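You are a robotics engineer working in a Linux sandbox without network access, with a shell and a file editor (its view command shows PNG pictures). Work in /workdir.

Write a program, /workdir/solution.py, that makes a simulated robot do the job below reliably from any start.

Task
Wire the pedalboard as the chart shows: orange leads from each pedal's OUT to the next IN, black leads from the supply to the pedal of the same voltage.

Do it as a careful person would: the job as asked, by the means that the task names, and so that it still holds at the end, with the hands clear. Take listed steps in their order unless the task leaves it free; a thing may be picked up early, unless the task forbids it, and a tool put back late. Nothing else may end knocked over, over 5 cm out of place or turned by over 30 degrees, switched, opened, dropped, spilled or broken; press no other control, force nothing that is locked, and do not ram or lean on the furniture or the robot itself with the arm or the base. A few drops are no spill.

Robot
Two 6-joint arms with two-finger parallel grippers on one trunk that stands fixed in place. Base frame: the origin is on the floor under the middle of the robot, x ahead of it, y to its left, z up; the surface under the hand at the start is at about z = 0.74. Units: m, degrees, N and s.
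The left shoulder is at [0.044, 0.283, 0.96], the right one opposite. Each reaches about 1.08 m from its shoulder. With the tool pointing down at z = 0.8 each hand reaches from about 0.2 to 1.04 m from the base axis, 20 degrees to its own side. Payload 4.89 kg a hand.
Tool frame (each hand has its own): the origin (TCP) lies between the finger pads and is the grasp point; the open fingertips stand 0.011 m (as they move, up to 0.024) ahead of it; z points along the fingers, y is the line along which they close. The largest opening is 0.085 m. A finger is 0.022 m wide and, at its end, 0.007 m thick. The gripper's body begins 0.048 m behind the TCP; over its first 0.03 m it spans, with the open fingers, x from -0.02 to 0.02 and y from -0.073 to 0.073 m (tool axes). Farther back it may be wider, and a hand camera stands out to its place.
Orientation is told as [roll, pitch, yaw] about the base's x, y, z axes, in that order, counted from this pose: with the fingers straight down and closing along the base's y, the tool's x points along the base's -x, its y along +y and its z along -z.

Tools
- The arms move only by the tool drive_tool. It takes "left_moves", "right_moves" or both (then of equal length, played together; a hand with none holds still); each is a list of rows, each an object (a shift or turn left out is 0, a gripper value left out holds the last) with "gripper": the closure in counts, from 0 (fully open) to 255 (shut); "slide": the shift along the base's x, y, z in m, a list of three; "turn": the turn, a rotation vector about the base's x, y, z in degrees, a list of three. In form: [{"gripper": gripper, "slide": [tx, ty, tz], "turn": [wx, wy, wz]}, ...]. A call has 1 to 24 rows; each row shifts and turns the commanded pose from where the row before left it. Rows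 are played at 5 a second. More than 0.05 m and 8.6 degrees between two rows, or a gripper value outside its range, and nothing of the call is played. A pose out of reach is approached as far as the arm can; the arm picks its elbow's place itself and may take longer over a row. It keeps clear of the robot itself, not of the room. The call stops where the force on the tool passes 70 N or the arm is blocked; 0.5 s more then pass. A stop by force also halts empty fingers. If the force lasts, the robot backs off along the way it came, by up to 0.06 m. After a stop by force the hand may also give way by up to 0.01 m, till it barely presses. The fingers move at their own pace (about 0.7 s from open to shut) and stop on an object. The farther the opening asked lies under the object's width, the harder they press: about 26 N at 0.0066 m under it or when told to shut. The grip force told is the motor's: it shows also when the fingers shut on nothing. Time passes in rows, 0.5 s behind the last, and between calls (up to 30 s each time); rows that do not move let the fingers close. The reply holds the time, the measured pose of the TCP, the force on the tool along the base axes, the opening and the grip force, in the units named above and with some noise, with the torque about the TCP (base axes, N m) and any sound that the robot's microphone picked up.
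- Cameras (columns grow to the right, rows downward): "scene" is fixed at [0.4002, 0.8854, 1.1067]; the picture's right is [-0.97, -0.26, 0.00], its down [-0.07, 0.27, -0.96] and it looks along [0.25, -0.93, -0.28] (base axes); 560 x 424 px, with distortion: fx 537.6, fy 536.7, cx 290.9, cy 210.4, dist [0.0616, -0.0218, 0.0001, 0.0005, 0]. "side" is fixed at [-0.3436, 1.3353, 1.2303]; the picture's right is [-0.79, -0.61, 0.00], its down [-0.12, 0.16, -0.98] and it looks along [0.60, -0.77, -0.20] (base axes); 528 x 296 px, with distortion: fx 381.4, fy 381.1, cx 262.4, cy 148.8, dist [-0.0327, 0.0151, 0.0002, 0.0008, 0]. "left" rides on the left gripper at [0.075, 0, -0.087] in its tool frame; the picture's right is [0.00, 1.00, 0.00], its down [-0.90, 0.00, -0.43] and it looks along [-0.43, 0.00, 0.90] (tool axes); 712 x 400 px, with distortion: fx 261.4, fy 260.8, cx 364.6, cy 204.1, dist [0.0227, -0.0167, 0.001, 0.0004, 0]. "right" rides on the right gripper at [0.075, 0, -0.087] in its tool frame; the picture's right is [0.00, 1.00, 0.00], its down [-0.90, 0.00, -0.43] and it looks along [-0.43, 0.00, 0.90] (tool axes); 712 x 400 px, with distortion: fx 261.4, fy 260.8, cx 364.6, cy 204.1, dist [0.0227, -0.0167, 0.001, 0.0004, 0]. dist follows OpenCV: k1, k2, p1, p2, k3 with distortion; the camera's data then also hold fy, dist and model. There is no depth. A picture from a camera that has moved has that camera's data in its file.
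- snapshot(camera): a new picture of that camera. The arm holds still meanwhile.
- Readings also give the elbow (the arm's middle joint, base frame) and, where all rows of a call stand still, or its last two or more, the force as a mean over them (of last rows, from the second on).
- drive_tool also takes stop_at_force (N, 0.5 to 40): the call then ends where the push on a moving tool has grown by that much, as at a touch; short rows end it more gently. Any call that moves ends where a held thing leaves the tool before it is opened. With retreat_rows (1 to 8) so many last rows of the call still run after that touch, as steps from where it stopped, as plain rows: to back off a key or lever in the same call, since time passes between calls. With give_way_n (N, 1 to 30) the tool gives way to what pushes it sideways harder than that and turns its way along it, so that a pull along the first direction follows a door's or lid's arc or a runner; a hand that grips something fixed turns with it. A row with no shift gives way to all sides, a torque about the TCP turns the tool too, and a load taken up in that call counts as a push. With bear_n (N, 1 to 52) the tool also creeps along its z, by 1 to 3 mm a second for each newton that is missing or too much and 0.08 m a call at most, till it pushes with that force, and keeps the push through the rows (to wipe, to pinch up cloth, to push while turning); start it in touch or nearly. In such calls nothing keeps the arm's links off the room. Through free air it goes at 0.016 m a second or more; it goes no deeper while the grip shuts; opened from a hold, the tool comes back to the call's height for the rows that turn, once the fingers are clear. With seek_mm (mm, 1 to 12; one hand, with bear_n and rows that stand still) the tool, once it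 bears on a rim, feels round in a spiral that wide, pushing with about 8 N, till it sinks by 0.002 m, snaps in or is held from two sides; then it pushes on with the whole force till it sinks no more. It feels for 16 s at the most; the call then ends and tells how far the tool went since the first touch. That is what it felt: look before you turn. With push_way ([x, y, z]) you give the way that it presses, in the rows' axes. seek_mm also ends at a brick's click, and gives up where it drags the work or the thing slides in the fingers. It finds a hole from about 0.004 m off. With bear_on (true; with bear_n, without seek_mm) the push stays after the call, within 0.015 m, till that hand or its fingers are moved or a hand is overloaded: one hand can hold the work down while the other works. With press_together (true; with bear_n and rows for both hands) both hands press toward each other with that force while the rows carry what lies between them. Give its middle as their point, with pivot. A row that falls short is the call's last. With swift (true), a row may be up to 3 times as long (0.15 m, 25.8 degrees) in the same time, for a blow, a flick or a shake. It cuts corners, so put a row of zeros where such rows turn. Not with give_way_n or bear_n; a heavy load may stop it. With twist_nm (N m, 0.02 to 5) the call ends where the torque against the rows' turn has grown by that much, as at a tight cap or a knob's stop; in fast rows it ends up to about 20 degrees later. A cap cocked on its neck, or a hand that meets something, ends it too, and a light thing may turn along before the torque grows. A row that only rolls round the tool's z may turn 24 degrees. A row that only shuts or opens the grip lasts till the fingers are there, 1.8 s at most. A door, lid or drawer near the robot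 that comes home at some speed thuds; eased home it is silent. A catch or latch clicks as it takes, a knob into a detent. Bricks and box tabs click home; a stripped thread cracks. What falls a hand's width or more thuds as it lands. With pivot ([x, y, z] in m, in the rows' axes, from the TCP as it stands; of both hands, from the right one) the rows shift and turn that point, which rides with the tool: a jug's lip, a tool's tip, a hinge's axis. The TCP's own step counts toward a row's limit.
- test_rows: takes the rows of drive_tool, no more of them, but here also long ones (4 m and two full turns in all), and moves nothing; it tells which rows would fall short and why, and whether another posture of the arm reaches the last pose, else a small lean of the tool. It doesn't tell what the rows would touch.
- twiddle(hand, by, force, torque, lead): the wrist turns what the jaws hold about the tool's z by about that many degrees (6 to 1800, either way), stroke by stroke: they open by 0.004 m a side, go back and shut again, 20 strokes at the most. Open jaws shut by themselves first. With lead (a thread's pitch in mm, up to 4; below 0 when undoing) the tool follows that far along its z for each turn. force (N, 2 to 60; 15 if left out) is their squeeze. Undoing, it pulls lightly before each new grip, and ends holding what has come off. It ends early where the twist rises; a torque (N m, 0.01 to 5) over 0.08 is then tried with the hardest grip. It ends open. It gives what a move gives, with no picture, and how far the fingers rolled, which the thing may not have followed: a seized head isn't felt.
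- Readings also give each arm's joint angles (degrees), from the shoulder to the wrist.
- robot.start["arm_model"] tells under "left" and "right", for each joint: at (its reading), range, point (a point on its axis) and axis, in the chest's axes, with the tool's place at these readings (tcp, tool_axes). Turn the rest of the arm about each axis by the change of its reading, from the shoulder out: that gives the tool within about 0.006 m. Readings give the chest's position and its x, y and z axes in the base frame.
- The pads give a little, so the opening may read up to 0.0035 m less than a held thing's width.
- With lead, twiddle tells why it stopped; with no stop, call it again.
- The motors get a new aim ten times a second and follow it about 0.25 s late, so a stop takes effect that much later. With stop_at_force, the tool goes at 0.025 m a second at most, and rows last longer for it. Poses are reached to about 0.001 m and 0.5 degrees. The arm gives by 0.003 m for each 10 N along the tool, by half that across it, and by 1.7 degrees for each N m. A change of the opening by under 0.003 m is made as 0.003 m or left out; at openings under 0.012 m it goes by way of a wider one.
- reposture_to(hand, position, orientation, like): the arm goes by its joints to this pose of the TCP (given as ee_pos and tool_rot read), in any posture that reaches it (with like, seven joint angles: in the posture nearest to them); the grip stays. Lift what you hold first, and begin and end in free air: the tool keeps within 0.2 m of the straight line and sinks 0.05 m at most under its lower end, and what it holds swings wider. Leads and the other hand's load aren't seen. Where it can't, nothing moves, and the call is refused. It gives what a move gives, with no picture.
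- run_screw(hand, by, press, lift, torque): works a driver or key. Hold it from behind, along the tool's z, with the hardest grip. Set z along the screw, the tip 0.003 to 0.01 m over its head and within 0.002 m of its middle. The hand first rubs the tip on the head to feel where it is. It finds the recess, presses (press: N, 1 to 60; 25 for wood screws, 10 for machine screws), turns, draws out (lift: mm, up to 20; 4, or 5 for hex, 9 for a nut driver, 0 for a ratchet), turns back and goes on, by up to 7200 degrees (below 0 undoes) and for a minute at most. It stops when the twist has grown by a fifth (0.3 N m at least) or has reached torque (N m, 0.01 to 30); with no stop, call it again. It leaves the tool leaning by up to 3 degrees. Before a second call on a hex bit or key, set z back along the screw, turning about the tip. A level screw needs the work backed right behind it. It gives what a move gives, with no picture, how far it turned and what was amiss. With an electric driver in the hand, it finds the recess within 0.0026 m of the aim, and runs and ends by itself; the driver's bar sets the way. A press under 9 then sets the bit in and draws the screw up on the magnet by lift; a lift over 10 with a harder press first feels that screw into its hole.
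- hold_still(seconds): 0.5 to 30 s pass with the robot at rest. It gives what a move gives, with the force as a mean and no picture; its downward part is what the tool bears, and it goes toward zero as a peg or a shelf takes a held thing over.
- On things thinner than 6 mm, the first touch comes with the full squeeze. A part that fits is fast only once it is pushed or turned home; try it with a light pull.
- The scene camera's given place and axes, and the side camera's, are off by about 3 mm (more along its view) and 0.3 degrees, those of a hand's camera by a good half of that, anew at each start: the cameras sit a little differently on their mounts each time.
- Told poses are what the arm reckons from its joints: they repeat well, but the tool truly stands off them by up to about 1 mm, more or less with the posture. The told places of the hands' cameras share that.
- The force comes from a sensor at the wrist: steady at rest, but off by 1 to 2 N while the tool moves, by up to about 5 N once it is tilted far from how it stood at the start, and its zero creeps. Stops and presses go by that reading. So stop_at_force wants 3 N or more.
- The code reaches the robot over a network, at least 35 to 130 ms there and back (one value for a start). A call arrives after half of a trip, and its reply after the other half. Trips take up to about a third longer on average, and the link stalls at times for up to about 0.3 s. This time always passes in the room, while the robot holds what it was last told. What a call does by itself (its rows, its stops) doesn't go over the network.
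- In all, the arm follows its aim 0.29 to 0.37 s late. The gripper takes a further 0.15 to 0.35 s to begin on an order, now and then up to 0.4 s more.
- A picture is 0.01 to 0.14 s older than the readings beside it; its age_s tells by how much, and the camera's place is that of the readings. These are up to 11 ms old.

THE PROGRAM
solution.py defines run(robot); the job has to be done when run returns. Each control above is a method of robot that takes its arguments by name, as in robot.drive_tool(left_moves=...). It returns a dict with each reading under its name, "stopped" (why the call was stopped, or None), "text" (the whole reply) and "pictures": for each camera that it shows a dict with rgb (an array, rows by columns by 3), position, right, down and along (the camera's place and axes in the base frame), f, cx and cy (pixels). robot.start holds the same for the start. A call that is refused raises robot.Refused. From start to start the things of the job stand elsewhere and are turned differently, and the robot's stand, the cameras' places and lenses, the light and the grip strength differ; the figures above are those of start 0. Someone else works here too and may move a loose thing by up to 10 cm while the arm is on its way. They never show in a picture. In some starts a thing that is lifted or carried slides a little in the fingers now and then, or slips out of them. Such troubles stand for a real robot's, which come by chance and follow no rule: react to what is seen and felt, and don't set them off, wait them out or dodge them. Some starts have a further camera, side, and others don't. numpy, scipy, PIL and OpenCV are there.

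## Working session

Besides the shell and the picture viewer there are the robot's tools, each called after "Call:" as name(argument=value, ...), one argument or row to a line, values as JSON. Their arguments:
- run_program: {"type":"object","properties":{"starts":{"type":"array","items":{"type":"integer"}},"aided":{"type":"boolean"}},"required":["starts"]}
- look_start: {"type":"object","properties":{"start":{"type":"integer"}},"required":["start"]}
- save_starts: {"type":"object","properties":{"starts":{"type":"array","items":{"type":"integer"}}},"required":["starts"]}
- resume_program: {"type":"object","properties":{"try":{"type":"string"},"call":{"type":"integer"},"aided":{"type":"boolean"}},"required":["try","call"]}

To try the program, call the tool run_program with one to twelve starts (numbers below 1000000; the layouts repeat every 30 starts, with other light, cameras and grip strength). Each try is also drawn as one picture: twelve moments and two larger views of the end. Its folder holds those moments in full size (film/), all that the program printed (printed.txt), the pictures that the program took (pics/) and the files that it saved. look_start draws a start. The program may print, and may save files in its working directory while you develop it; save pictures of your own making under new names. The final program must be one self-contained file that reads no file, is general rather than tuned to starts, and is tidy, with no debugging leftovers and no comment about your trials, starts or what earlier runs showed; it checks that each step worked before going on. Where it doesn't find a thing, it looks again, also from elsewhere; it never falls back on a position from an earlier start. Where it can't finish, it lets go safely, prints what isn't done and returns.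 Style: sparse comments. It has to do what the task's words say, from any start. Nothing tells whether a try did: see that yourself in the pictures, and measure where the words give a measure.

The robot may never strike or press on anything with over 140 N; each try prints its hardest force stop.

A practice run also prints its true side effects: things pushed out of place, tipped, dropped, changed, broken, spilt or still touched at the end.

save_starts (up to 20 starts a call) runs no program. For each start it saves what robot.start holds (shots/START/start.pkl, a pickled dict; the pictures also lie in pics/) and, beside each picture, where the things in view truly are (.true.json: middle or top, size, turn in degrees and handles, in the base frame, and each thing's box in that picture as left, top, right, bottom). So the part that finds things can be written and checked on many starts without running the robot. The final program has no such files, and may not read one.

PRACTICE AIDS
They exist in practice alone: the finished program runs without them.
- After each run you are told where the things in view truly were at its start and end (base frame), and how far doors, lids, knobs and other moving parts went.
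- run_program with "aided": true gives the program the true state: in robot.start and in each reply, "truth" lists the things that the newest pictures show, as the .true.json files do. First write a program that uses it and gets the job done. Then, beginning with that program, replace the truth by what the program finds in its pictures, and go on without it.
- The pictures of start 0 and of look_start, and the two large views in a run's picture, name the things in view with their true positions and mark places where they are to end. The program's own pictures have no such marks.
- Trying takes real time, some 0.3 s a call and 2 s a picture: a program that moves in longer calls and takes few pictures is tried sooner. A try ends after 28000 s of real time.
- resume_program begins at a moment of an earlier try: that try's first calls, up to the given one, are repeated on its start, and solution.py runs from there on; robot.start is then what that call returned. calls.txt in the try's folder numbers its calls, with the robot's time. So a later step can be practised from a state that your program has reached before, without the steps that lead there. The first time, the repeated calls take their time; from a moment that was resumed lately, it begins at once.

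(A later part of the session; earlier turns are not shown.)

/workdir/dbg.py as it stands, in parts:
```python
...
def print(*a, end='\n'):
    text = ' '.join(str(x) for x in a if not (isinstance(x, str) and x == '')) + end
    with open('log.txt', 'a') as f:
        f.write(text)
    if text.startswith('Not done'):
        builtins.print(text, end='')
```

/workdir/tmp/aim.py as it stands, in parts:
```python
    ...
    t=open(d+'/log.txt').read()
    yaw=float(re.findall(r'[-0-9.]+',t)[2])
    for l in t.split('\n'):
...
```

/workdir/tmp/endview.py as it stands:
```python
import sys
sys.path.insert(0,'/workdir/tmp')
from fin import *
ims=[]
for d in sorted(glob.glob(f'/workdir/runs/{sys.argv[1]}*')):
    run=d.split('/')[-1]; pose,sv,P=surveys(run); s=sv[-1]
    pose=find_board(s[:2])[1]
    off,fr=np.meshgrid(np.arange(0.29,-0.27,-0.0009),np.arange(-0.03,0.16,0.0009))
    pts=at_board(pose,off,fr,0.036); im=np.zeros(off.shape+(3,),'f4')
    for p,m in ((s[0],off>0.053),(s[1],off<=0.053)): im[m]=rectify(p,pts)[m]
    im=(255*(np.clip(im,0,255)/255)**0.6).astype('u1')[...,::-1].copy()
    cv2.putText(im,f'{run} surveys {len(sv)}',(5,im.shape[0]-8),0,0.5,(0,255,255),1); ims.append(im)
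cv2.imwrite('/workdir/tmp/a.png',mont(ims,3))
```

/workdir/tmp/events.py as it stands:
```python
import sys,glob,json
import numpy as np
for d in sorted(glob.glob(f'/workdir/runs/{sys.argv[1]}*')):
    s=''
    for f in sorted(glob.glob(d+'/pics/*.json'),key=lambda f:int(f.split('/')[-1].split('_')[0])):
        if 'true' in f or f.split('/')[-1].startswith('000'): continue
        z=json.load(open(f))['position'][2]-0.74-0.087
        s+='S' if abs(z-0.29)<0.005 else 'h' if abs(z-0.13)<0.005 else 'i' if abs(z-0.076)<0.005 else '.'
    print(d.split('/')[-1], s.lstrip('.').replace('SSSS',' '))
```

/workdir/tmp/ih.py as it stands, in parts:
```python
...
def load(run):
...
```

View /workdir/tmp/a.png

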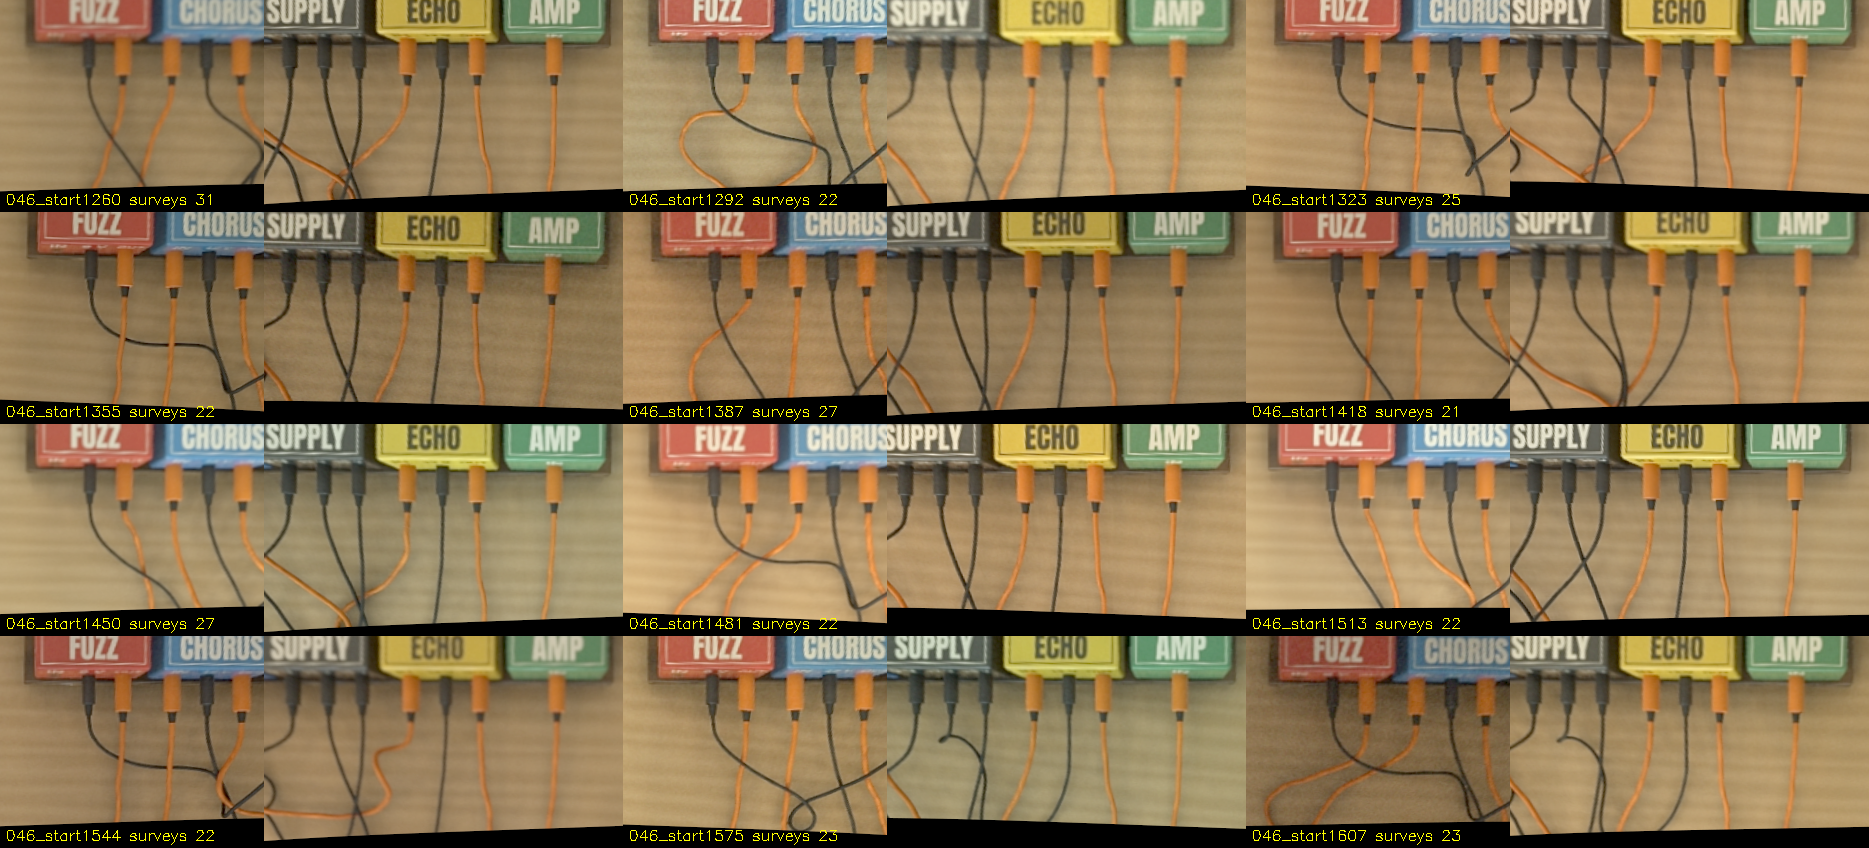

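Call:
run_program(
  starts=[1638,1669,1701,1734,1765,1796,1829,1857,1888,1891,1929,1973],
)

```text
start 1638: the program ran to its end; ended at 1307 s after 645 calls; force stops 0; side effects: none; picture: runs/047_start1638/film.png
truly, at the start (base frame, m): patch lead middle [0.683, 0.091, 0.752]; patch plug middle [0.66, 0.154, 0.747], turned 176.0 degrees; patch plug middle [0.702, 0.155, 0.747], turned 4.0 degrees; patch lead middle [0.658, -0.155, 0.743]; patch plug middle [0.643, -0.037, 0.747], turned 75.0 degrees; patch plug middle [0.685, -0.039, 0.747], turned 134.0 degrees; patch lead middle [0.662, -0.388, 0.743]; patch plug middle [0.652, -0.27, 0.747], turned 3.0 degrees; patch plug middle [0.694, -0.274, 0.747], turned 138.0 degrees; power lead middle [0.508, 0.103, 0.743]; power plug middle [0.518, 0.212, 0.746], turned 10.0 degrees; power plug middle [0.558, 0.2, 0.746], turned -11.0 degrees; power lead middle [0.621, -0.049, 0.742]; power plug middle [0.633, 0.044, 0.746], turned 156.0 degrees; power plug middle [0.674, 0.048, 0.746], turned 135.0 degrees; power lead middle [0.444, -0.243, 0.743]
truly, at the end (base frame, m): patch lead middle [0.671, 0.111, 0.777]; patch plug middle [0.734, 0.131, 0.776], turned -89.0 degrees; patch plug middle [0.734, 0.087, 0.776], turned 89.0 degrees; patch lead middle [0.626, -0.043, 0.758]; patch plug middle [0.734, 0.025, 0.776], turned 85.0 degrees; patch plug middle [0.734, -0.125, 0.776], turned 88.0 degrees; patch lead middle [0.62, -0.222, 0.76]; patch plug middle [0.735, -0.187, 0.776], turned -89.0 degrees; patch plug middle [0.735, -0.256, 0.776], turned -88.0 degrees; power lead middle [0.655, -0.035, 0.766]; power plug middle [0.727, -0.081, 0.776], turned -90.0 degrees; power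 plug middle [0.727, 0.056, 0.776], turned 87.0 degrees; power lead middle [0.648, 0.044, 0.775]; power plug middle [0.726, 0.162, 0.776], turned -90.0 degrees; power plug middle [0.727, -0.019, 0.776], turned -89.0 degrees; power lead middle [0.632, -0.077, 0.768]

start 1669: the program ran to its end; ended at 1280 s after 602 calls; force stops 0; side effects: none; picture: runs/047_start1669/film.png
truly, at the start (base frame, m): patch lead middle [0.742, 0.163, 0.743]; patch plug middle [0.697, 0.269, 0.747], turned 23.0 degrees; patch plug middle [0.737, 0.283, 0.747], turned 101.0 degrees; patch lead middle [0.718, -0.138, 0.743]; patch plug middle [0.688, -0.023, 0.747], turned 12.0 degrees; patch plug middle [0.73, -0.019, 0.747], turned 151.0 degrees; patch lead middle [0.711, -0.436, 0.743]; patch plug middle [0.687, -0.319, 0.747], turned 9.0 degrees; patch plug middle [0.729, -0.318, 0.747], turned 148.0 degrees; power lead middle [0.618, 0.144, 0.743]; power plug middle [0.608, 0.253, 0.746], turned 20.0 degrees; power plug middle [0.65, 0.248, 0.746], turned 0.0 degrees; power lead middle [0.629, -0.163, 0.743]; power plug middle [0.595, -0.059, 0.746], turned 33.0 degrees; power plug middle [0.637, -0.054, 0.746], turned 13.0 degrees; power lead middle [0.556, -0.386, 0.743]
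truly, at the end (base frame, m): patch lead middle [0.659, 0.012, 0.759]; patch plug middle [0.773, 0.025, 0.776], turned -83.0 degrees; patch plug middle [0.773, -0.019, 0.776], turned 78.0 degrees; patch lead middle [0.677, -0.158, 0.761]; patch plug middle [0.776, -0.231, 0.776], turned -89.0 degrees; patch plug middle [0.774, -0.081, 0.776], turned -89.0 degrees; patch lead middle [0.662, -0.329, 0.76]; patch plug middle [0.776, -0.293, 0.776], turned -88.0 degrees; patch plug middle [0.777, -0.362, 0.776], turned 87.0 degrees; power lead middle [0.696, -0.055, 0.773]; power plug middle [0.767, -0.125, 0.776], turned -93.0 degrees; power plug middle [0.765, 0.056, 0.776], turned -75.0 degrees; power lead middle [0.667, -0.131, 0.759]; power plug middle [0.766, -0.05, 0.776], turned -88.0 degrees; power plug middle [0.768, -0.187, 0.776], turned 88.0 degrees; power lead middle [0.665, -0.213, 0.758]

start 1701: the program ran to its end; ended at 1254 s after 618 calls; force stops 0; side effects: none; picture: runs/047_start1701/film.png
truly, at the start (base frame, m): patch lead middle [0.724, 0.201, 0.743]; patch plug middle [0.702, 0.318, 0.747], turned 9.0 degrees; patch plug middle [0.744, 0.318, 0.747], turned 147.0 degrees; patch lead middle [0.755, -0.121, 0.743]; patch plug middle [0.708, -0.012, 0.747], turned -177.0 degrees; patch plug middle [0.749, -0.002, 0.747], turned -170.0 degrees; patch lead middle [0.698, -0.405, 0.743]; patch plug middle [0.704, -0.286, 0.747], turned -5.0 degrees; patch plug middle [0.745, -0.295, 0.747], turned 133.0 degrees; power lead middle [0.591, 0.125, 0.743]; power plug middle [0.576, 0.232, 0.746], turned 23.0 degrees; power plug middle [0.618, 0.23, 0.746], turned 3.0 degrees; power lead middle [0.631, -0.098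, 0.743]; power plug middle [0.615, 0.009, 0.746], turned 24.0 degrees; power plug middle [0.657, 0.007, 0.746], turned 3.0 degrees; power lead middle [0.59, -0.324, 0.743]
truly, at the end (base frame, m): patch lead middle [0.666, 0.089, 0.759]; patch plug middle [0.781, 0.112, 0.776], turned -87.0 degrees; patch plug middle [0.781, 0.068, 0.776], turned -81.0 degrees; patch lead middle [0.676, -0.086, 0.764]; patch plug middle [0.782, 0.006, 0.776], turned -89.0 degrees; patch plug middle [0.783, -0.144, 0.776], turned 89.0 degrees; patch lead middle [0.669, -0.24, 0.76]; patch plug middle [0.783, -0.206, 0.776], turned -77.0 degrees; patch plug middle [0.784, -0.275, 0.776], turned 89.0 degrees; power lead middle [0.699, 0.033, 0.774]; power plug middle [0.775, -0.038, 0.776], turned -94.0 degrees; power plug middle [0.774, 0.143, 0.776], turned 92.0 degrees; power lead middle [0.674, -0.035, 0.759]; power plug middle [0.774, 0.037, 0.776], turned -88.0 degrees; power plug middle [0.775, -0.1, 0.776], turned 1.0 degrees; power lead middle [0.672, -0.124, 0.758]

start 1734: the program ran to its end; ended at 1227 s after 592 calls; force stops 0; side effects: none; picture: runs/047_start1734/film.png
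truly, at the start (base frame, m): patch lead middle [0.59, 0.272, 0.743]; patch plug middle [0.624, 0.381, 0.747], turned -16.0 degrees; patch plug middle [0.664, 0.367, 0.747], turned -14.0 degrees; patch lead middle [0.569, -0.065, 0.743]; patch plug middle [0.549, 0.039, 0.747], turned -3.0 degrees; patch plug middle [0.591, 0.033, 0.747], turned 14.0 degrees; patch lead middle [0.584, -0.243, 0.743]; patch plug middle [0.547, -0.13, 0.747], turned 112.0 degrees; patch plug middle [0.589, -0.124, 0.747], turned 61.0 degrees; power lead middle [0.54, 0.34, 0.743]; power plug middle [0.509, 0.444, 0.746], turned 26.0 degrees; power plug middle [0.551, 0.448, 0.746], turned 23.0 degrees; power lead middle [0.388, -0.059, 0.743]; power plug middle [0.425, 0.043, 0.746], turned -5.0 degrees; power plug middle [0.461, 0.021, 0.746], turned -25.0 degrees; power lead middle [0.477, -0.317, 0.743]
truly, at the end (base frame, m): patch lead middle [0.516, 0.209, 0.759]; patch plug middle [0.629, 0.216, 0.776], turned -89.0 degrees; patch plug middle [0.629, 0.172, 0.776], turned -87.0 degrees; patch lead middle [0.528, 0.025, 0.758]; patch plug middle [0.628, 0.11, 0.776], turned -78.0 degrees; patch plug middle [0.629, -0.04, 0.776], turned -86.0 degrees; patch lead middle [0.514, -0.137, 0.76]; patch plug middle [0.629, -0.102, 0.776], turned -89.0 degrees; patch plug middle [0.629, -0.171, 0.776], turned -81.0 degrees; power lead middle [0.529, 0.161, 0.772]; power plug middle [0.622, 0.066, 0.776], turned 91.0 degrees; power plug middle [0.622, 0.247, 0.776], turned -88.0 degrees; power lead middle [0.521, 0.071, 0.759]; power plug middle [0.622, 0.141, 0.776], turned -93.0 degrees; power plug middle [0.622, 0.004, 0.776], turned -91.0 degrees; power lead middle [0.537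, -0.012, 0.757]

start 1765: the program ran to its end; ended at 1148 s after 578 calls; force stops 0; side effects: none; picture: runs/047_start1765/film.png
truly, at the start (base frame, m): patch lead middle [0.649, 0.212, 0.743]; patch plug middle [0.647, 0.327, 0.747], turned 2.0 degrees; patch plug middle [0.689, 0.326, 0.747], turned 5.0 degrees; patch lead middle [0.632, -0.072, 0.743]; patch plug middle [0.601, 0.043, 0.747], turned 12.0 degrees; patch plug middle [0.643, 0.046, 0.747], turned 148.0 degrees; patch lead middle [0.607, -0.334, 0.743]; patch plug middle [0.592, -0.216, 0.747], turned 5.0 degrees; patch plug middle [0.634, -0.218, 0.747], turned 144.0 degrees; power lead middle [0.55, 0.119, 0.743]; power plug middle [0.498, 0.214, 0.746], turned 37.0 degrees; power plug middle [0.538, 0.227, 0.746], turned 24.0 degrees; power lead middle [0.533, -0.083, 0.742]; power plug middle [0.493, 0.013, 0.746], turned 20.0 degrees; power plug middle [0.534, 0.011, 0.746], turned 2.0 degrees; power lead middle [0.477, -0.251, 0.743]
truly, at the end (base frame, m): patch lead middle [0.563, 0.152, 0.759]; patch plug middle [0.677, 0.161, 0.776], turned -90.0 degrees; patch plug middle [0.677, 0.117, 0.776], turned -88.0 degrees; patch lead middle [0.565, -0.018, 0.759]; patch plug middle [0.676, 0.055, 0.776], turned 46.0 degrees; patch plug middle [0.674, -0.095, 0.776], turned 87.0 degrees; patch lead middle [0.558, -0.189, 0.759]; patch plug middle [0.673, -0.157, 0.776], turned -90.0 degrees; patch plug middle [0.673, -0.226, 0.776], turned 87.0 degrees; power lead middle [0.572, 0.101, 0.764]; power plug middle [0.67, 0.192, 0.776], turned -91.0 degrees; power plug middle [0.668, 0.011, 0.776], turned 94.0 degrees; power lead middle [0.573, 0.004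, 0.763]; power plug middle [0.669, 0.086, 0.776], turned -99.0 degrees; power plug middle [0.667, -0.05, 0.776], turned 86.0 degrees; power lead middle [0.564, -0.073, 0.759]

start 1796: the program ran to its end; ended at 1132 s after 579 calls; force stops 0; side effects: none; picture: runs/047_start1796/film.png
truly, at the start (base frame, m): patch lead middle [0.622, 0.163, 0.743]; patch plug middle [0.643, 0.28, 0.747], turned -12.0 degrees; patch plug middle [0.683, 0.265, 0.747], turned 124.0 degrees; patch lead middle [0.666, -0.018, 0.743]; patch plug middle [0.645, 0.099, 0.747], turned 8.0 degrees; patch plug middle [0.688, 0.099, 0.747], turned 144.0 degrees; patch lead middle [0.675, -0.285, 0.743]; patch plug middle [0.641, -0.171, 0.747], turned 17.0 degrees; patch plug middle [0.683, -0.166, 0.747], turned 150.0 degrees; power lead middle [0.625, 0.328, 0.743]; power plug middle [0.666, 0.429, 0.746], turned -9.0 degrees; power plug middle [0.701, 0.406, 0.746], turned -27.0 degrees; power lead middle [0.607, -0.097, 0.742]; power plug middle [0.557, -0.003, 0.746], turned 131.0 degrees; power plug middle [0.596, 0.012, 0.746], turned 24.0 degrees; power lead middle [0.535, -0.228, 0.743]
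truly, at the end (base frame, m): patch lead middle [0.608, 0.198, 0.759]; patch plug middle [0.724, 0.219, 0.776], turned 79.0 degrees; patch plug middle [0.724, 0.175, 0.776], turned 87.0 degrees; patch lead middle [0.611, 0.041, 0.759]; patch plug middle [0.722, 0.113, 0.776], turned -76.0 degrees; patch plug middle [0.719, -0.037, 0.776], turned 88.0 degrees; patch lead middle [0.602, -0.132, 0.76]; patch plug middle [0.718, -0.099, 0.776], turned -90.0 degrees; patch plug middle [0.717, -0.168, 0.776], turned -88.0 degrees; power lead middle [0.646, 0.145, 0.768]; power plug middle [0.714, 0.069, 0.776], turned -92.0 degrees; power plug middle [0.718, 0.25, 0.776], turned 86.0 degrees; power lead middle [0.613, 0.074, 0.761]; power plug middle [0.716, 0.144, 0.776], turned -87.0 degrees; power plug middle [0.713, 0.007, 0.776], turned -88.0 degrees; power lead middle [0.609, -0.015, 0.759]

start 1829: the program ran to its end; ended at 1133 s after 555 calls; force stops 0; side effects: none; picture: runs/047_start1829/film.png
truly, at the start (base frame, m): patch lead middle [0.665, 0.211, 0.743]; patch plug middle [0.601, 0.311, 0.747], turned 44.0 degrees; patch plug middle [0.64, 0.327, 0.747], turned 174.0 degrees; patch lead middle [0.579, -0.11, 0.743]; patch plug middle [0.554, 0.006, 0.747], turned 10.0 degrees; patch plug middle [0.596, 0.007, 0.747], turned 144.0 degrees; patch lead middle [0.571, -0.349, 0.743]; patch plug middle [0.539, -0.234, 0.747], turned 13.0 degrees; patch plug middle [0.581, -0.23, 0.747], turned 147.0 degrees; power lead middle [0.475, 0.168, 0.743]; power plug middle [0.429, 0.266, 0.746], turned 40.0 degrees; power plug middle [0.469, 0.276, 0.746], turned 20.0 degrees; power lead middle [0.468, -0.215, 0.743]; power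 plug middle [0.43, -0.113, 0.746], turned 19.0 degrees; power plug middle [0.471, -0.106, 0.746], turned 147.0 degrees; power lead middle [0.452, -0.333, 0.743]
truly, at the end (base frame, m): patch lead middle [0.538, 0.116, 0.762]; patch plug middle [0.646, 0.115, 0.776], turned 87.0 degrees; patch plug middle [0.644, 0.071, 0.776], turned -91.0 degrees; patch lead middle [0.527, -0.062, 0.759]; patch plug middle [0.64, 0.009, 0.776], turned -90.0 degrees; patch plug middle [0.634, -0.141, 0.776], turned -86.0 degrees; patch lead middle [0.515, -0.232, 0.759]; patch plug middle [0.632, -0.203, 0.776], turned -91.0 degrees; patch plug middle [0.628, -0.272, 0.776], turned 86.0 degrees; power lead middle [0.561, 0.04, 0.774]; power plug middle [0.631, -0.035, 0.776], turned -92.0 degrees; power plug middle [0.64, 0.146, 0.776], turned -95.0 degrees; power lead middle [0.531, -0.027, 0.76]; power plug middle [0.635, 0.04, 0.776], turned -93.0 degrees; power plug middle [0.629, -0.097, 0.776], turned 85.0 degrees; power lead middle [0.525, -0.115, 0.758]

start 1857: the program ran to its end; ended at 1411 s after 731 calls; force stops 0; side effects: none; picture: runs/047_start1857/film.png
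truly, at the start (base frame, m): patch lead middle [0.731, 0.283, 0.743]; patch plug middle [0.704, 0.388, 0.747], turned 28.0 degrees; patch plug middle [0.744, 0.403, 0.747], turned 32.0 degrees; patch lead middle [0.677, -0.03, 0.743]; patch plug middle [0.659, 0.087, 0.747], turned 7.0 degrees; patch plug middle [0.701, 0.086, 0.747], turned 129.0 degrees; patch lead middle [0.645, -0.241, 0.743]; patch plug middle [0.646, -0.122, 0.747], turned 1.0 degrees; patch plug middle [0.688, -0.13, 0.747], turned 165.0 degrees; power lead middle [0.498, 0.22, 0.743]; power plug middle [0.464, 0.324, 0.746], turned 33.0 degrees; power plug middle [0.506, 0.329, 0.746], turned 13.0 degrees; power lead middle [0.583, -0.058, 0.743]; power plug middle [0.55, 0.045, 0.746], turned 33.0 degrees; power plug middle [0.591, 0.05, 0.746], turned 13.0 degrees; power lead middle [0.452, -0.166, 0.743]
truly, at the end (base frame, m): patch lead middle [0.636, 0.183, 0.759]; patch plug middle [0.743, 0.173, 0.776], turned 87.0 degrees; patch plug middle [0.742, 0.129, 0.776], turned 85.0 degrees; patch lead middle [0.631, 0.002, 0.758]; patch plug middle [0.741, 0.067, 0.776], turned -90.0 degrees; patch plug middle [0.738, -0.083, 0.776], turned -84.0 degrees; patch lead middle [0.621, -0.177, 0.76]; patch plug middle [0.737, -0.145, 0.776], turned 87.0 degrees; patch plug middle [0.736, -0.214, 0.776], turned 88.0 degrees; power lead middle [0.655, 0.114, 0.766]; power plug middle [0.733, 0.023, 0.776], turned 89.0 degrees; power plug middle [0.736, 0.204, 0.776], turned -91.0 degrees; power lead middle [0.635, 0.013, 0.762]; power plug middle [0.734, 0.098, 0.776], turned -90.0 degrees; power plug middle [0.732, -0.039, 0.776], turned 88.0 degrees; power lead middle [0.634, -0.038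, 0.764]

start 1888: the program ran to its end; ended at 1217 s after 603 calls; force stops 0; side effects: none; picture: runs/047_start1888/film.png
truly, at the start (base frame, m): patch lead middle [0.768, 0.297, 0.743]; patch plug middle [0.743, 0.408, 0.747], turned 16.0 degrees; patch plug middle [0.784, 0.416, 0.747], turned 28.0 degrees; patch lead middle [0.724, -0.017, 0.743]; patch plug middle [0.709, 0.101, 0.747], turned 5.0 degrees; patch plug middle [0.751, 0.099, 0.747], turned 141.0 degrees; patch lead middle [0.754, -0.324, 0.743]; patch plug middle [0.717, -0.211, 0.747], turned 16.0 degrees; patch plug middle [0.759, -0.205, 0.747], turned 154.0 degrees; power lead middle [0.598, 0.234, 0.742]; power plug middle [0.51, 0.302, 0.746], turned -171.0 degrees; power plug middle [0.545, 0.326, 0.746], turned 37.0 degrees; power lead middle [0.637, 0.046, 0.743]; power plug middle [0.625, 0.154, 0.746], turned 9.0 degrees; power plug middle [0.667, 0.151, 0.746], turned 44.0 degrees; power lead middle [0.644, -0.206, 0.743]
truly, at the end (base frame, m): patch lead middle [0.678, 0.209, 0.758]; patch plug middle [0.791, 0.218, 0.776], turned 89.0 degrees; patch plug middle [0.791, 0.174, 0.776], turned 85.0 degrees; patch lead middle [0.683, 0.037, 0.759]; patch plug middle [0.792, 0.112, 0.776], turned 87.0 degrees; patch plug middle [0.794, -0.038, 0.776], turned 89.0 degrees; patch lead middle [0.68, -0.136, 0.759]; patch plug middle [0.795, -0.1, 0.776], turned -88.0 degrees; patch plug middle [0.795, -0.169, 0.776], turned 88.0 degrees; power lead middle [0.702, 0.157, 0.766]; power plug middle [0.786, 0.068, 0.776], turned -82.0 degrees; power plug middle [0.783, 0.249, 0.776], turned -89.0 degrees; power lead middle [0.684, 0.071, 0.76];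 power plug middle [0.785, 0.143, 0.776], turned -88.0 degrees; power plug middle [0.786, 0.006, 0.776], turned 88.0 degrees; power lead middle [0.684, -0.019, 0.758]

start 1891: the program ran to its end; ended at 1203 s after 595 calls; force stops 0; side effects: none; picture: runs/047_start1891/film.png
truly, at the start (base frame, m): patch lead middle [0.685, 0.163, 0.744]; patch plug middle [0.682, 0.226, 0.747], turned 52.0 degrees; patch plug middle [0.715, 0.252, 0.747], turned 43.0 degrees; patch lead middle [0.566, -0.146, 0.743]; patch plug middle [0.554, -0.028, 0.747], turned 3.0 degrees; patch plug middle [0.596, -0.031, 0.747], turned 139.0 degrees; patch lead middle [0.572, -0.389, 0.743]; patch plug middle [0.554, -0.272, 0.747], turned 6.0 degrees; patch plug middle [0.596, -0.273, 0.747], turned 142.0 degrees; power lead middle [0.438, 0.113, 0.743]; power plug middle [0.39, 0.21, 0.746], turned 42.0 degrees; power plug middle [0.431, 0.221, 0.746], turned 21.0 degrees; power lead middle [0.531, -0.249, 0.743]; power plug middle [0.453, -0.173, 0.746], turned 51.0 degrees; power plug middle [0.488, -0.149, 0.746], turned 40.0 degrees; power lead middle [0.477, -0.421, 0.743]
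truly, at the end (base frame, m): patch lead middle [0.581, 0.069, 0.76]; patch plug middle [0.639, 0.033, 0.776], turned 85.0 degrees; patch plug middle [0.638, -0.011, 0.776], turned -90.0 degrees; patch lead middle [0.524, -0.147, 0.759]; patch plug middle [0.636, -0.073, 0.776], turned -91.0 degrees; patch plug middle [0.632, -0.223, 0.776], turned -85.0 degrees; patch lead middle [0.514, -0.318, 0.759]; patch plug middle [0.63, -0.285, 0.776], turned -91.0 degrees; patch plug middle [0.628, -0.354, 0.776], turned 47.0 degrees; power lead middle [0.578, -0.033, 0.767]; power plug middle [0.633, 0.064, 0.776], turned -91.0 degrees; power plug middle [0.628, -0.117, 0.776], turned -93.0 degrees; power lead middle [0.527, -0.11, 0.759]; power plug middle [0.63, -0.042, 0.776], turned -90.0 degrees; power plug middle [0.626, -0.178, 0.776], turned -92.0 degrees; power lead middle [0.522, -0.201, 0.761]

start 1929: the program ran to its end; ended at 1121 s after 562 calls; force stops 0; side effects: none; picture: runs/047_start1929/film.png
truly, at the start (base frame, m): patch lead middle [0.666, 0.144, 0.743]; patch plug middle [0.707, 0.256, 0.747], turned -27.0 degrees; patch plug middle [0.743, 0.234, 0.747], turned -28.0 degrees; patch lead middle [0.624, -0.13, 0.743]; patch plug middle [0.604, -0.013, 0.747], turned 11.0 degrees; patch plug middle [0.646, -0.013, 0.747], turned 141.0 degrees; patch lead middle [0.638, -0.365, 0.743]; patch plug middle [0.593, -0.255, 0.747], turned 21.0 degrees; patch plug middle [0.634, -0.246, 0.747], turned 155.0 degrees; power lead middle [0.515, 0.093, 0.742]; power plug middle [0.462, 0.166, 0.746], turned 25.0 degrees; power plug middle [0.504, 0.171, 0.746], turned 12.0 degrees; power lead middle [0.571, -0.058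, 0.742]; power plug middle [0.526, 0.034, 0.746], turned 169.0 degrees; power plug middle [0.563, 0.053, 0.746], turned 40.0 degrees; power lead middle [0.417, -0.244, 0.743]
truly, at the end (base frame, m): patch lead middle [0.582, 0.025, 0.757]; patch plug middle [0.691, 0.066, 0.776], turned -90.0 degrees; patch plug middle [0.691, 0.022, 0.776], turned 90.0 degrees; patch lead middle [0.581, -0.115, 0.758]; patch plug middle [0.69, -0.04, 0.776], turned 86.0 degrees; patch plug middle [0.69, -0.19, 0.776], turned 88.0 degrees; patch lead middle [0.575, -0.285, 0.76]; patch plug middle [0.69, -0.252, 0.776], turned 82.0 degrees; patch plug middle [0.69, -0.321, 0.776], turned 88.0 degrees; power lead middle [0.597, -0.007, 0.762]; power plug middle [0.683, 0.097, 0.776], turned -83.0 degrees; power plug middle [0.683, -0.084, 0.776], turned 95.0 degrees; power lead middle [0.582, -0.071, 0.759]; power plug middle [0.683, -0.009, 0.776], turned -87.0 degrees; power plug middle [0.683, -0.146, 0.776], turned -87.0 degrees; power lead middle [0.588, -0.17, 0.76]

start 1973: the program ran to its end; ended at 1105 s after 538 calls; force stops 0; side effects: none; picture: runs/047_start1973/film.png
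truly, at the start (base frame, m): patch lead middle [0.617, 0.171, 0.743]; patch plug middle [0.632, 0.278, 0.747], turned 4.0 degrees; patch plug middle [0.674, 0.276, 0.747], turned 16.0 degrees; patch lead middle [0.604, -0.156, 0.743]; patch plug middle [0.56, -0.046, 0.747], turned -175.0 degrees; patch plug middle [0.602, -0.037, 0.747], turned -170.0 degrees; patch lead middle [0.566, -0.369, 0.743]; patch plug middle [0.546, -0.252, 0.747], turned 8.0 degrees; patch plug middle [0.588, -0.252, 0.747], turned 143.0 degrees; power lead middle [0.458, 0.053, 0.743]; power plug middle [0.463, 0.162, 0.746], turned 13.0 degrees; power plug middle [0.504, 0.152, 0.746], turned -8.0 degrees; power lead middle [0.46, -0.207, 0.742]; power plug middle [0.447, -0.099, 0.746], turned 126.0 degrees; power plug middle [0.48, -0.124, 0.746], turned -33.0 degrees; power lead middle [0.428, -0.288, 0.743]
truly, at the end (base frame, m): patch lead middle [0.53, 0.109, 0.759]; patch plug middle [0.637, 0.101, 0.776], turned 87.0 degrees; patch plug middle [0.637, 0.057, 0.776], turned 87.0 degrees; patch lead middle [0.528, -0.093, 0.764]; patch plug middle [0.636, -0.005, 0.776], turned -90.0 degrees; patch plug middle [0.634, -0.155, 0.776], turned -90.0 degrees; patch lead middle [0.518, -0.249, 0.76]; patch plug middle [0.634, -0.217, 0.776], turned 88.0 degrees; patch plug middle [0.633, -0.286, 0.776], turned 88.0 degrees; power lead middle [0.532, 0.039, 0.763]; power plug middle [0.63, 0.132, 0.776], turned -95.0 degrees; power plug middle [0.628, -0.049, 0.776], turned -97.0 degrees; power lead middle [0.533, -0.065, 0.763]; power plug middle [0.629, 0.026, 0.776], turned -95.0 degrees; power plug middle [0.628, -0.111, 0.776], turned -62.0 degrees; power lead middle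 [0.524, -0.132, 0.759]
```

```bash
cd /workdir; cat runs/047*/printed.txt | wc -c; python3 tmp/endview.py 047; python3 tmp/events.py 047; cmp solution.py tmp/solution_final3.py && echo same; ls runs/047_start1857; sed -n 1,12p runs/047_start1857/calls.txt; cat runs/046*/calls.txt runs/047*/calls.txt | sed 's/[-0-9.]\+//g' | sort | uniq -c | sort -rn | head -20
```

```text
0
047_start1638  h h h h h h h hi h hii h hi hi h h h hi hi hi h hi h h h hi hi hi hi 
047_start1669  h h h h h h h h hi hi h h h h hi hi h hi hi hi hi hi hi hi hi 
047_start1701  h h h h h h h hi hi h h h hiii hii h hi hi hi hi hi hi hi hi 
047_start1734  h h h h h h h h h hi hi h h h hi hi h hi hi hi hi hi hi hi hi 
047_start1765  h h h h h h h hii hi h hi hi h hi hi hi h h hi hi hi hi hi 
047_start1796  h h h h h h h hi hi h hi hiii h hi hi hi hi hi hi hi hi 
047_start1829  h h h h h h h SShi hi h hi hi h hi hi h hi hi hi hi hi hi 
047_start1857  h h h h h h h hi hi h h h hi hi h hi hi h h hi h h h h hi hi hi hi h h h h hi 
047_start1888  h h h h h h h hiii hi h hi hi h hi hi h h hi hi hi hi h hi hi 
047_start1891  h h h h h h hi hi h hi hi h h h hi hi h h hi hi h h hi hi hi hi 
047_start1929  h h h h h h hi h hi h h hi hi h hi hi hi hi hi hi hi hi 
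047_start1973  h h h h h h h h hi hi h hi hi h hi hi hi hi hi hi hi hi 
same
calls.txt
film
film.png
pics
printed.txt
solution.py
1 1.7 s drive_tool
2 1.8 s snapshot
3 1.8 s snapshot
4 4.0 s drive_tool
5 4.0 s snapshot
6 4.1 s snapshot
7 5.2 s drive_tool
8 5.3 s snapshot
9 5.3 s snapshot
10 6.4 s drive_tool
11 6.5 s snapshot
12 6.5 s snapshot
  10537   s drive_tool
   3498   s snapshot
```

View /workdir/tmp/a.png

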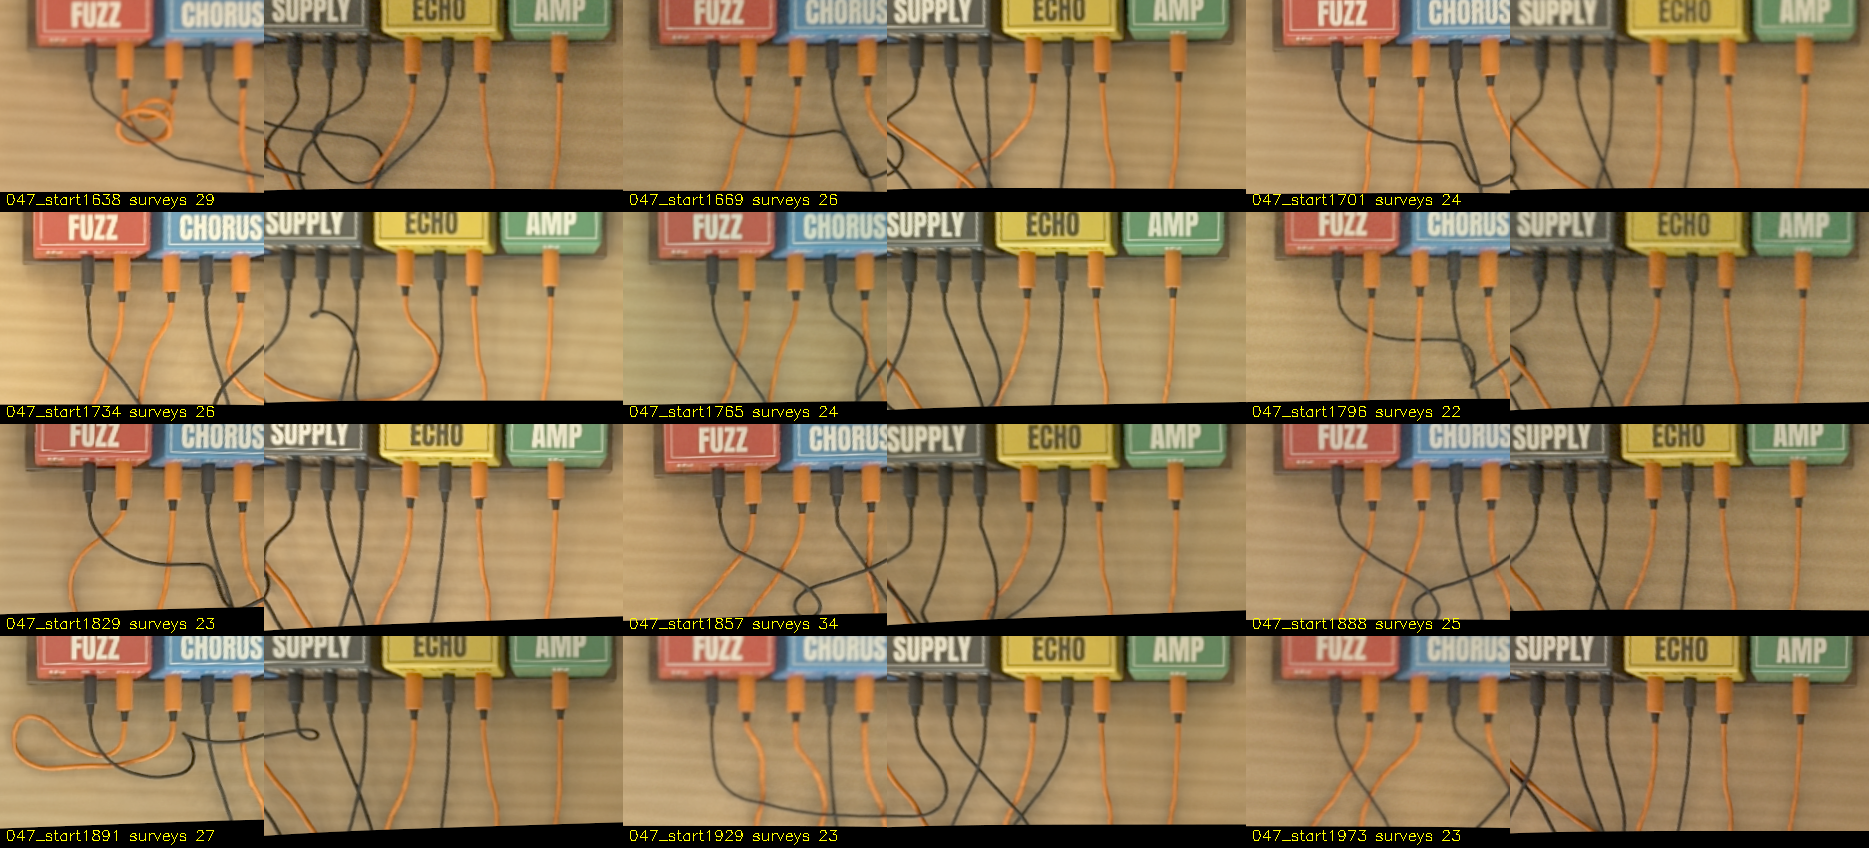

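View /workdir/runs/047_start1638/film.png

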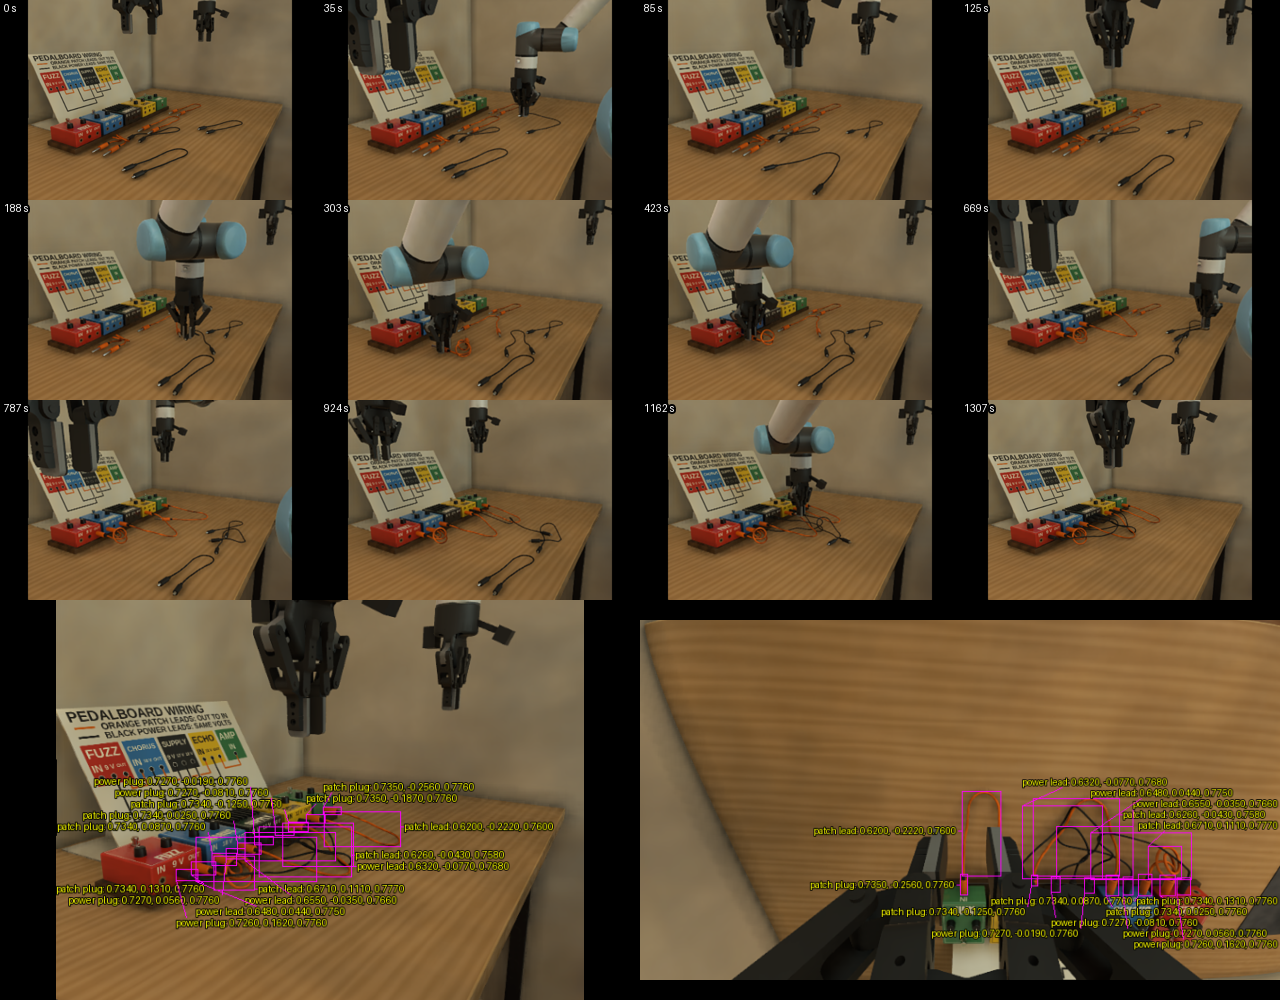

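```bash
cd /workdir && (python3 tmp/events.py 046; python3 tmp/events.py 047) | python3 -c "
import sys,re
for l in sys.stdin:
    n,*t=l.split(); s=' '.join(t)
    print(n,'carried to a jack',len(re.findall('hi',s)),'repeated pushes',s.count('i')-len(re.findall('hi',s)))
"
python3 - <<'E'
import glob,json,numpy as np
for d in sorted(glob.glob('/workdir/runs/04[67]*')):
    P=[]
    for f in sorted(glob.glob(d+'/pics/*.json'),key=lambda f:int(f.split('/')[-1].split('_')[0])):
        if 'true' in f or f.split('/')[-1].startswith('000'): continue
        p=json.load(open(f))['position']
        if abs(p[2]-0.74-0.087-0.29)<0.005: P.append(p)
    P=np.array(P)
    print(d[-13:], (np.linalg.norm(P[-4:-2]-P[:2],axis=1)*1e3).round())
E
grep -ho "SETBACK [a-z ]*" runs/045*/log.txt | sort | uniq -c; grep -c "w0.0" runs/045*/log.txt | grep -v :0
```

```text
046_start1260 carried to a jack 12 repeated pushes 0
046_start1292 carried to a jack 12 repeated pushes 0
046_start1323 carried to a jack 12 repeated pushes 0
046_start1355 carried to a jack 12 repeated pushes 0
046_start1387 carried to a jack 12 repeated pushes 0
046_start1418 carried to a jack 12 repeated pushes 0
046_start1450 carried to a jack 12 repeated pushes 0
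046_start1481 carried to a jack 12 repeated pushes 0
046_start1513 carried to a jack 12 repeated pushes 0
046_start1544 carried to a jack 12 repeated pushes 0
046_start1575 carried to a jack 12 repeated pushes 0
046_start1607 carried to a jack 12 repeated pushes 0
047_start1638 carried to a jack 12 repeated pushes 1
047_start1669 carried to a jack 12 repeated pushes 0
047_start1701 carried to a jack 12 repeated pushes 3
047_start1734 carried to a jack 12 repeated pushes 0
047_start1765 carried to a jack 12 repeated pushes 1
047_start1796 carried to a jack 12 repeated pushes 2
047_start1829 carried to a jack 12 repeated pushes 0
047_start1857 carried to a jack 12 repeated pushes 0
047_start1888 carried to a jack 12 repeated pushes 2
047_start1891 carried to a jack 12 repeated pushes 0
047_start1929 carried to a jack 12 repeated pushes 0
047_start1973 carried to a jack 12 repeated pushes 0
046_start1260 [1. 2.]
046_start1292 [2. 2.]
046_start1323 [2. 1.]
046_start1355 [1. 2.]
046_start1387 [32. 13.]
046_start1418 [2. 1.]
046_start1450 [3. 3.]
046_start1481 [0. 1.]
046_start1513 [1. 1.]
046_start1544 [2. 1.]
046_start1575 [1. 0.]
046_start1607 [2. 1.]
047_start1638 [2. 1.]
047_start1669 [2. 2.]
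047_start1701 [1. 1.]
047_start1734 [1. 2.]
047_start1765 [2. 2.]
047_start1796 [2. 2.]
047_start1829 [32.  7.]
047_start1857 [1. 1.]
047_start1888 [3. 3.]
047_start1891 [2. 1.]
047_start1929 [16.  3.]
047_start1973 [2. 2.]
     11 SETBACK something lies where the fingers would close
      1 SETBACK the fingers could not close
runs/045_start1228/log.txt:1
```

```bash
cd /workdir && python3 - <<'E'
import glob,json,numpy as np
out=[]
for d in sorted(glob.glob('/workdir/runs/03[5-9]*')+glob.glob('/workdir/runs/04*')):
    P=[]
    for f in sorted(glob.glob(d+'/pics/*.json'),key=lambda f:int(f.split('/')[-1].split('_')[0])):
        if 'true' in f or f.split('/')[-1].startswith('000'): continue
        p=json.load(open(f))['position']
        if abs(p[2]-0.74-0.087-0.29)<0.005: P.append(p)
    if len(P)<60: continue
    P=np.array(P)
    s=(P[-4:-2]-P[:2])[:,:2]*1e3
    out.append((np.linalg.norm(s,axis=1).max().round(), np.linalg.norm(s.mean(0)).round(), d.split('/')[-1], int(d.split('start')[-1])%30))
print(len(out))
for o in sorted(out,reverse=True)[:22]: print(o)
E
```

```text
108
(np.float64(37.0), np.float64(22.0), '041_start1049', 29)
(np.float64(34.0), np.float64(27.0), '040_start1019', 29)
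(np.float64(32.0), np.float64(22.0), '046_start1387', 7)
(np.float64(32.0), np.float64(19.0), '047_start1829', 29)
(np.float64(31.0), np.float64(19.0), '037_start779', 29)
(np.float64(26.0), np.float64(15.0), '045_start1234', 4)
(np.float64(25.0), np.float64(18.0), '041_start1054', 4)
(np.float64(25.0), np.float64(15.0), '037_start604', 4)
(np.float64(22.0), np.float64(15.0), '037_start816', 6)
(np.float64(18.0), np.float64(11.0), '045_start1236', 6)
(np.float64(16.0), np.float64(15.0), '036_start336', 6)
(np.float64(16.0), np.float64(9.0), '047_start1929', 9)
(np.float64(15.0), np.float64(10.0), '040_start1027', 7)
(np.float64(14.0), np.float64(8.0), '045_start1209', 9)
(np.float64(13.0), np.float64(9.0), '037_start669', 9)
(np.float64(12.0), np.float64(8.0), '041_start1059', 9)
(np.float64(11.0), np.float64(7.0), '041_start1056', 6)
(np.float64(6.0), np.float64(4.0), '040_start1000', 10)
(np.float64(5.0), np.float64(3.0), '036_start400', 10)
(np.float64(4.0), np.float64(2.0), '037_start790', 10)
(np.float64(3.0), np.float64(3.0), '046_start1450', 10)
(np.float64(3.0), np.float64(2.0), '047_start1888', 28)
```

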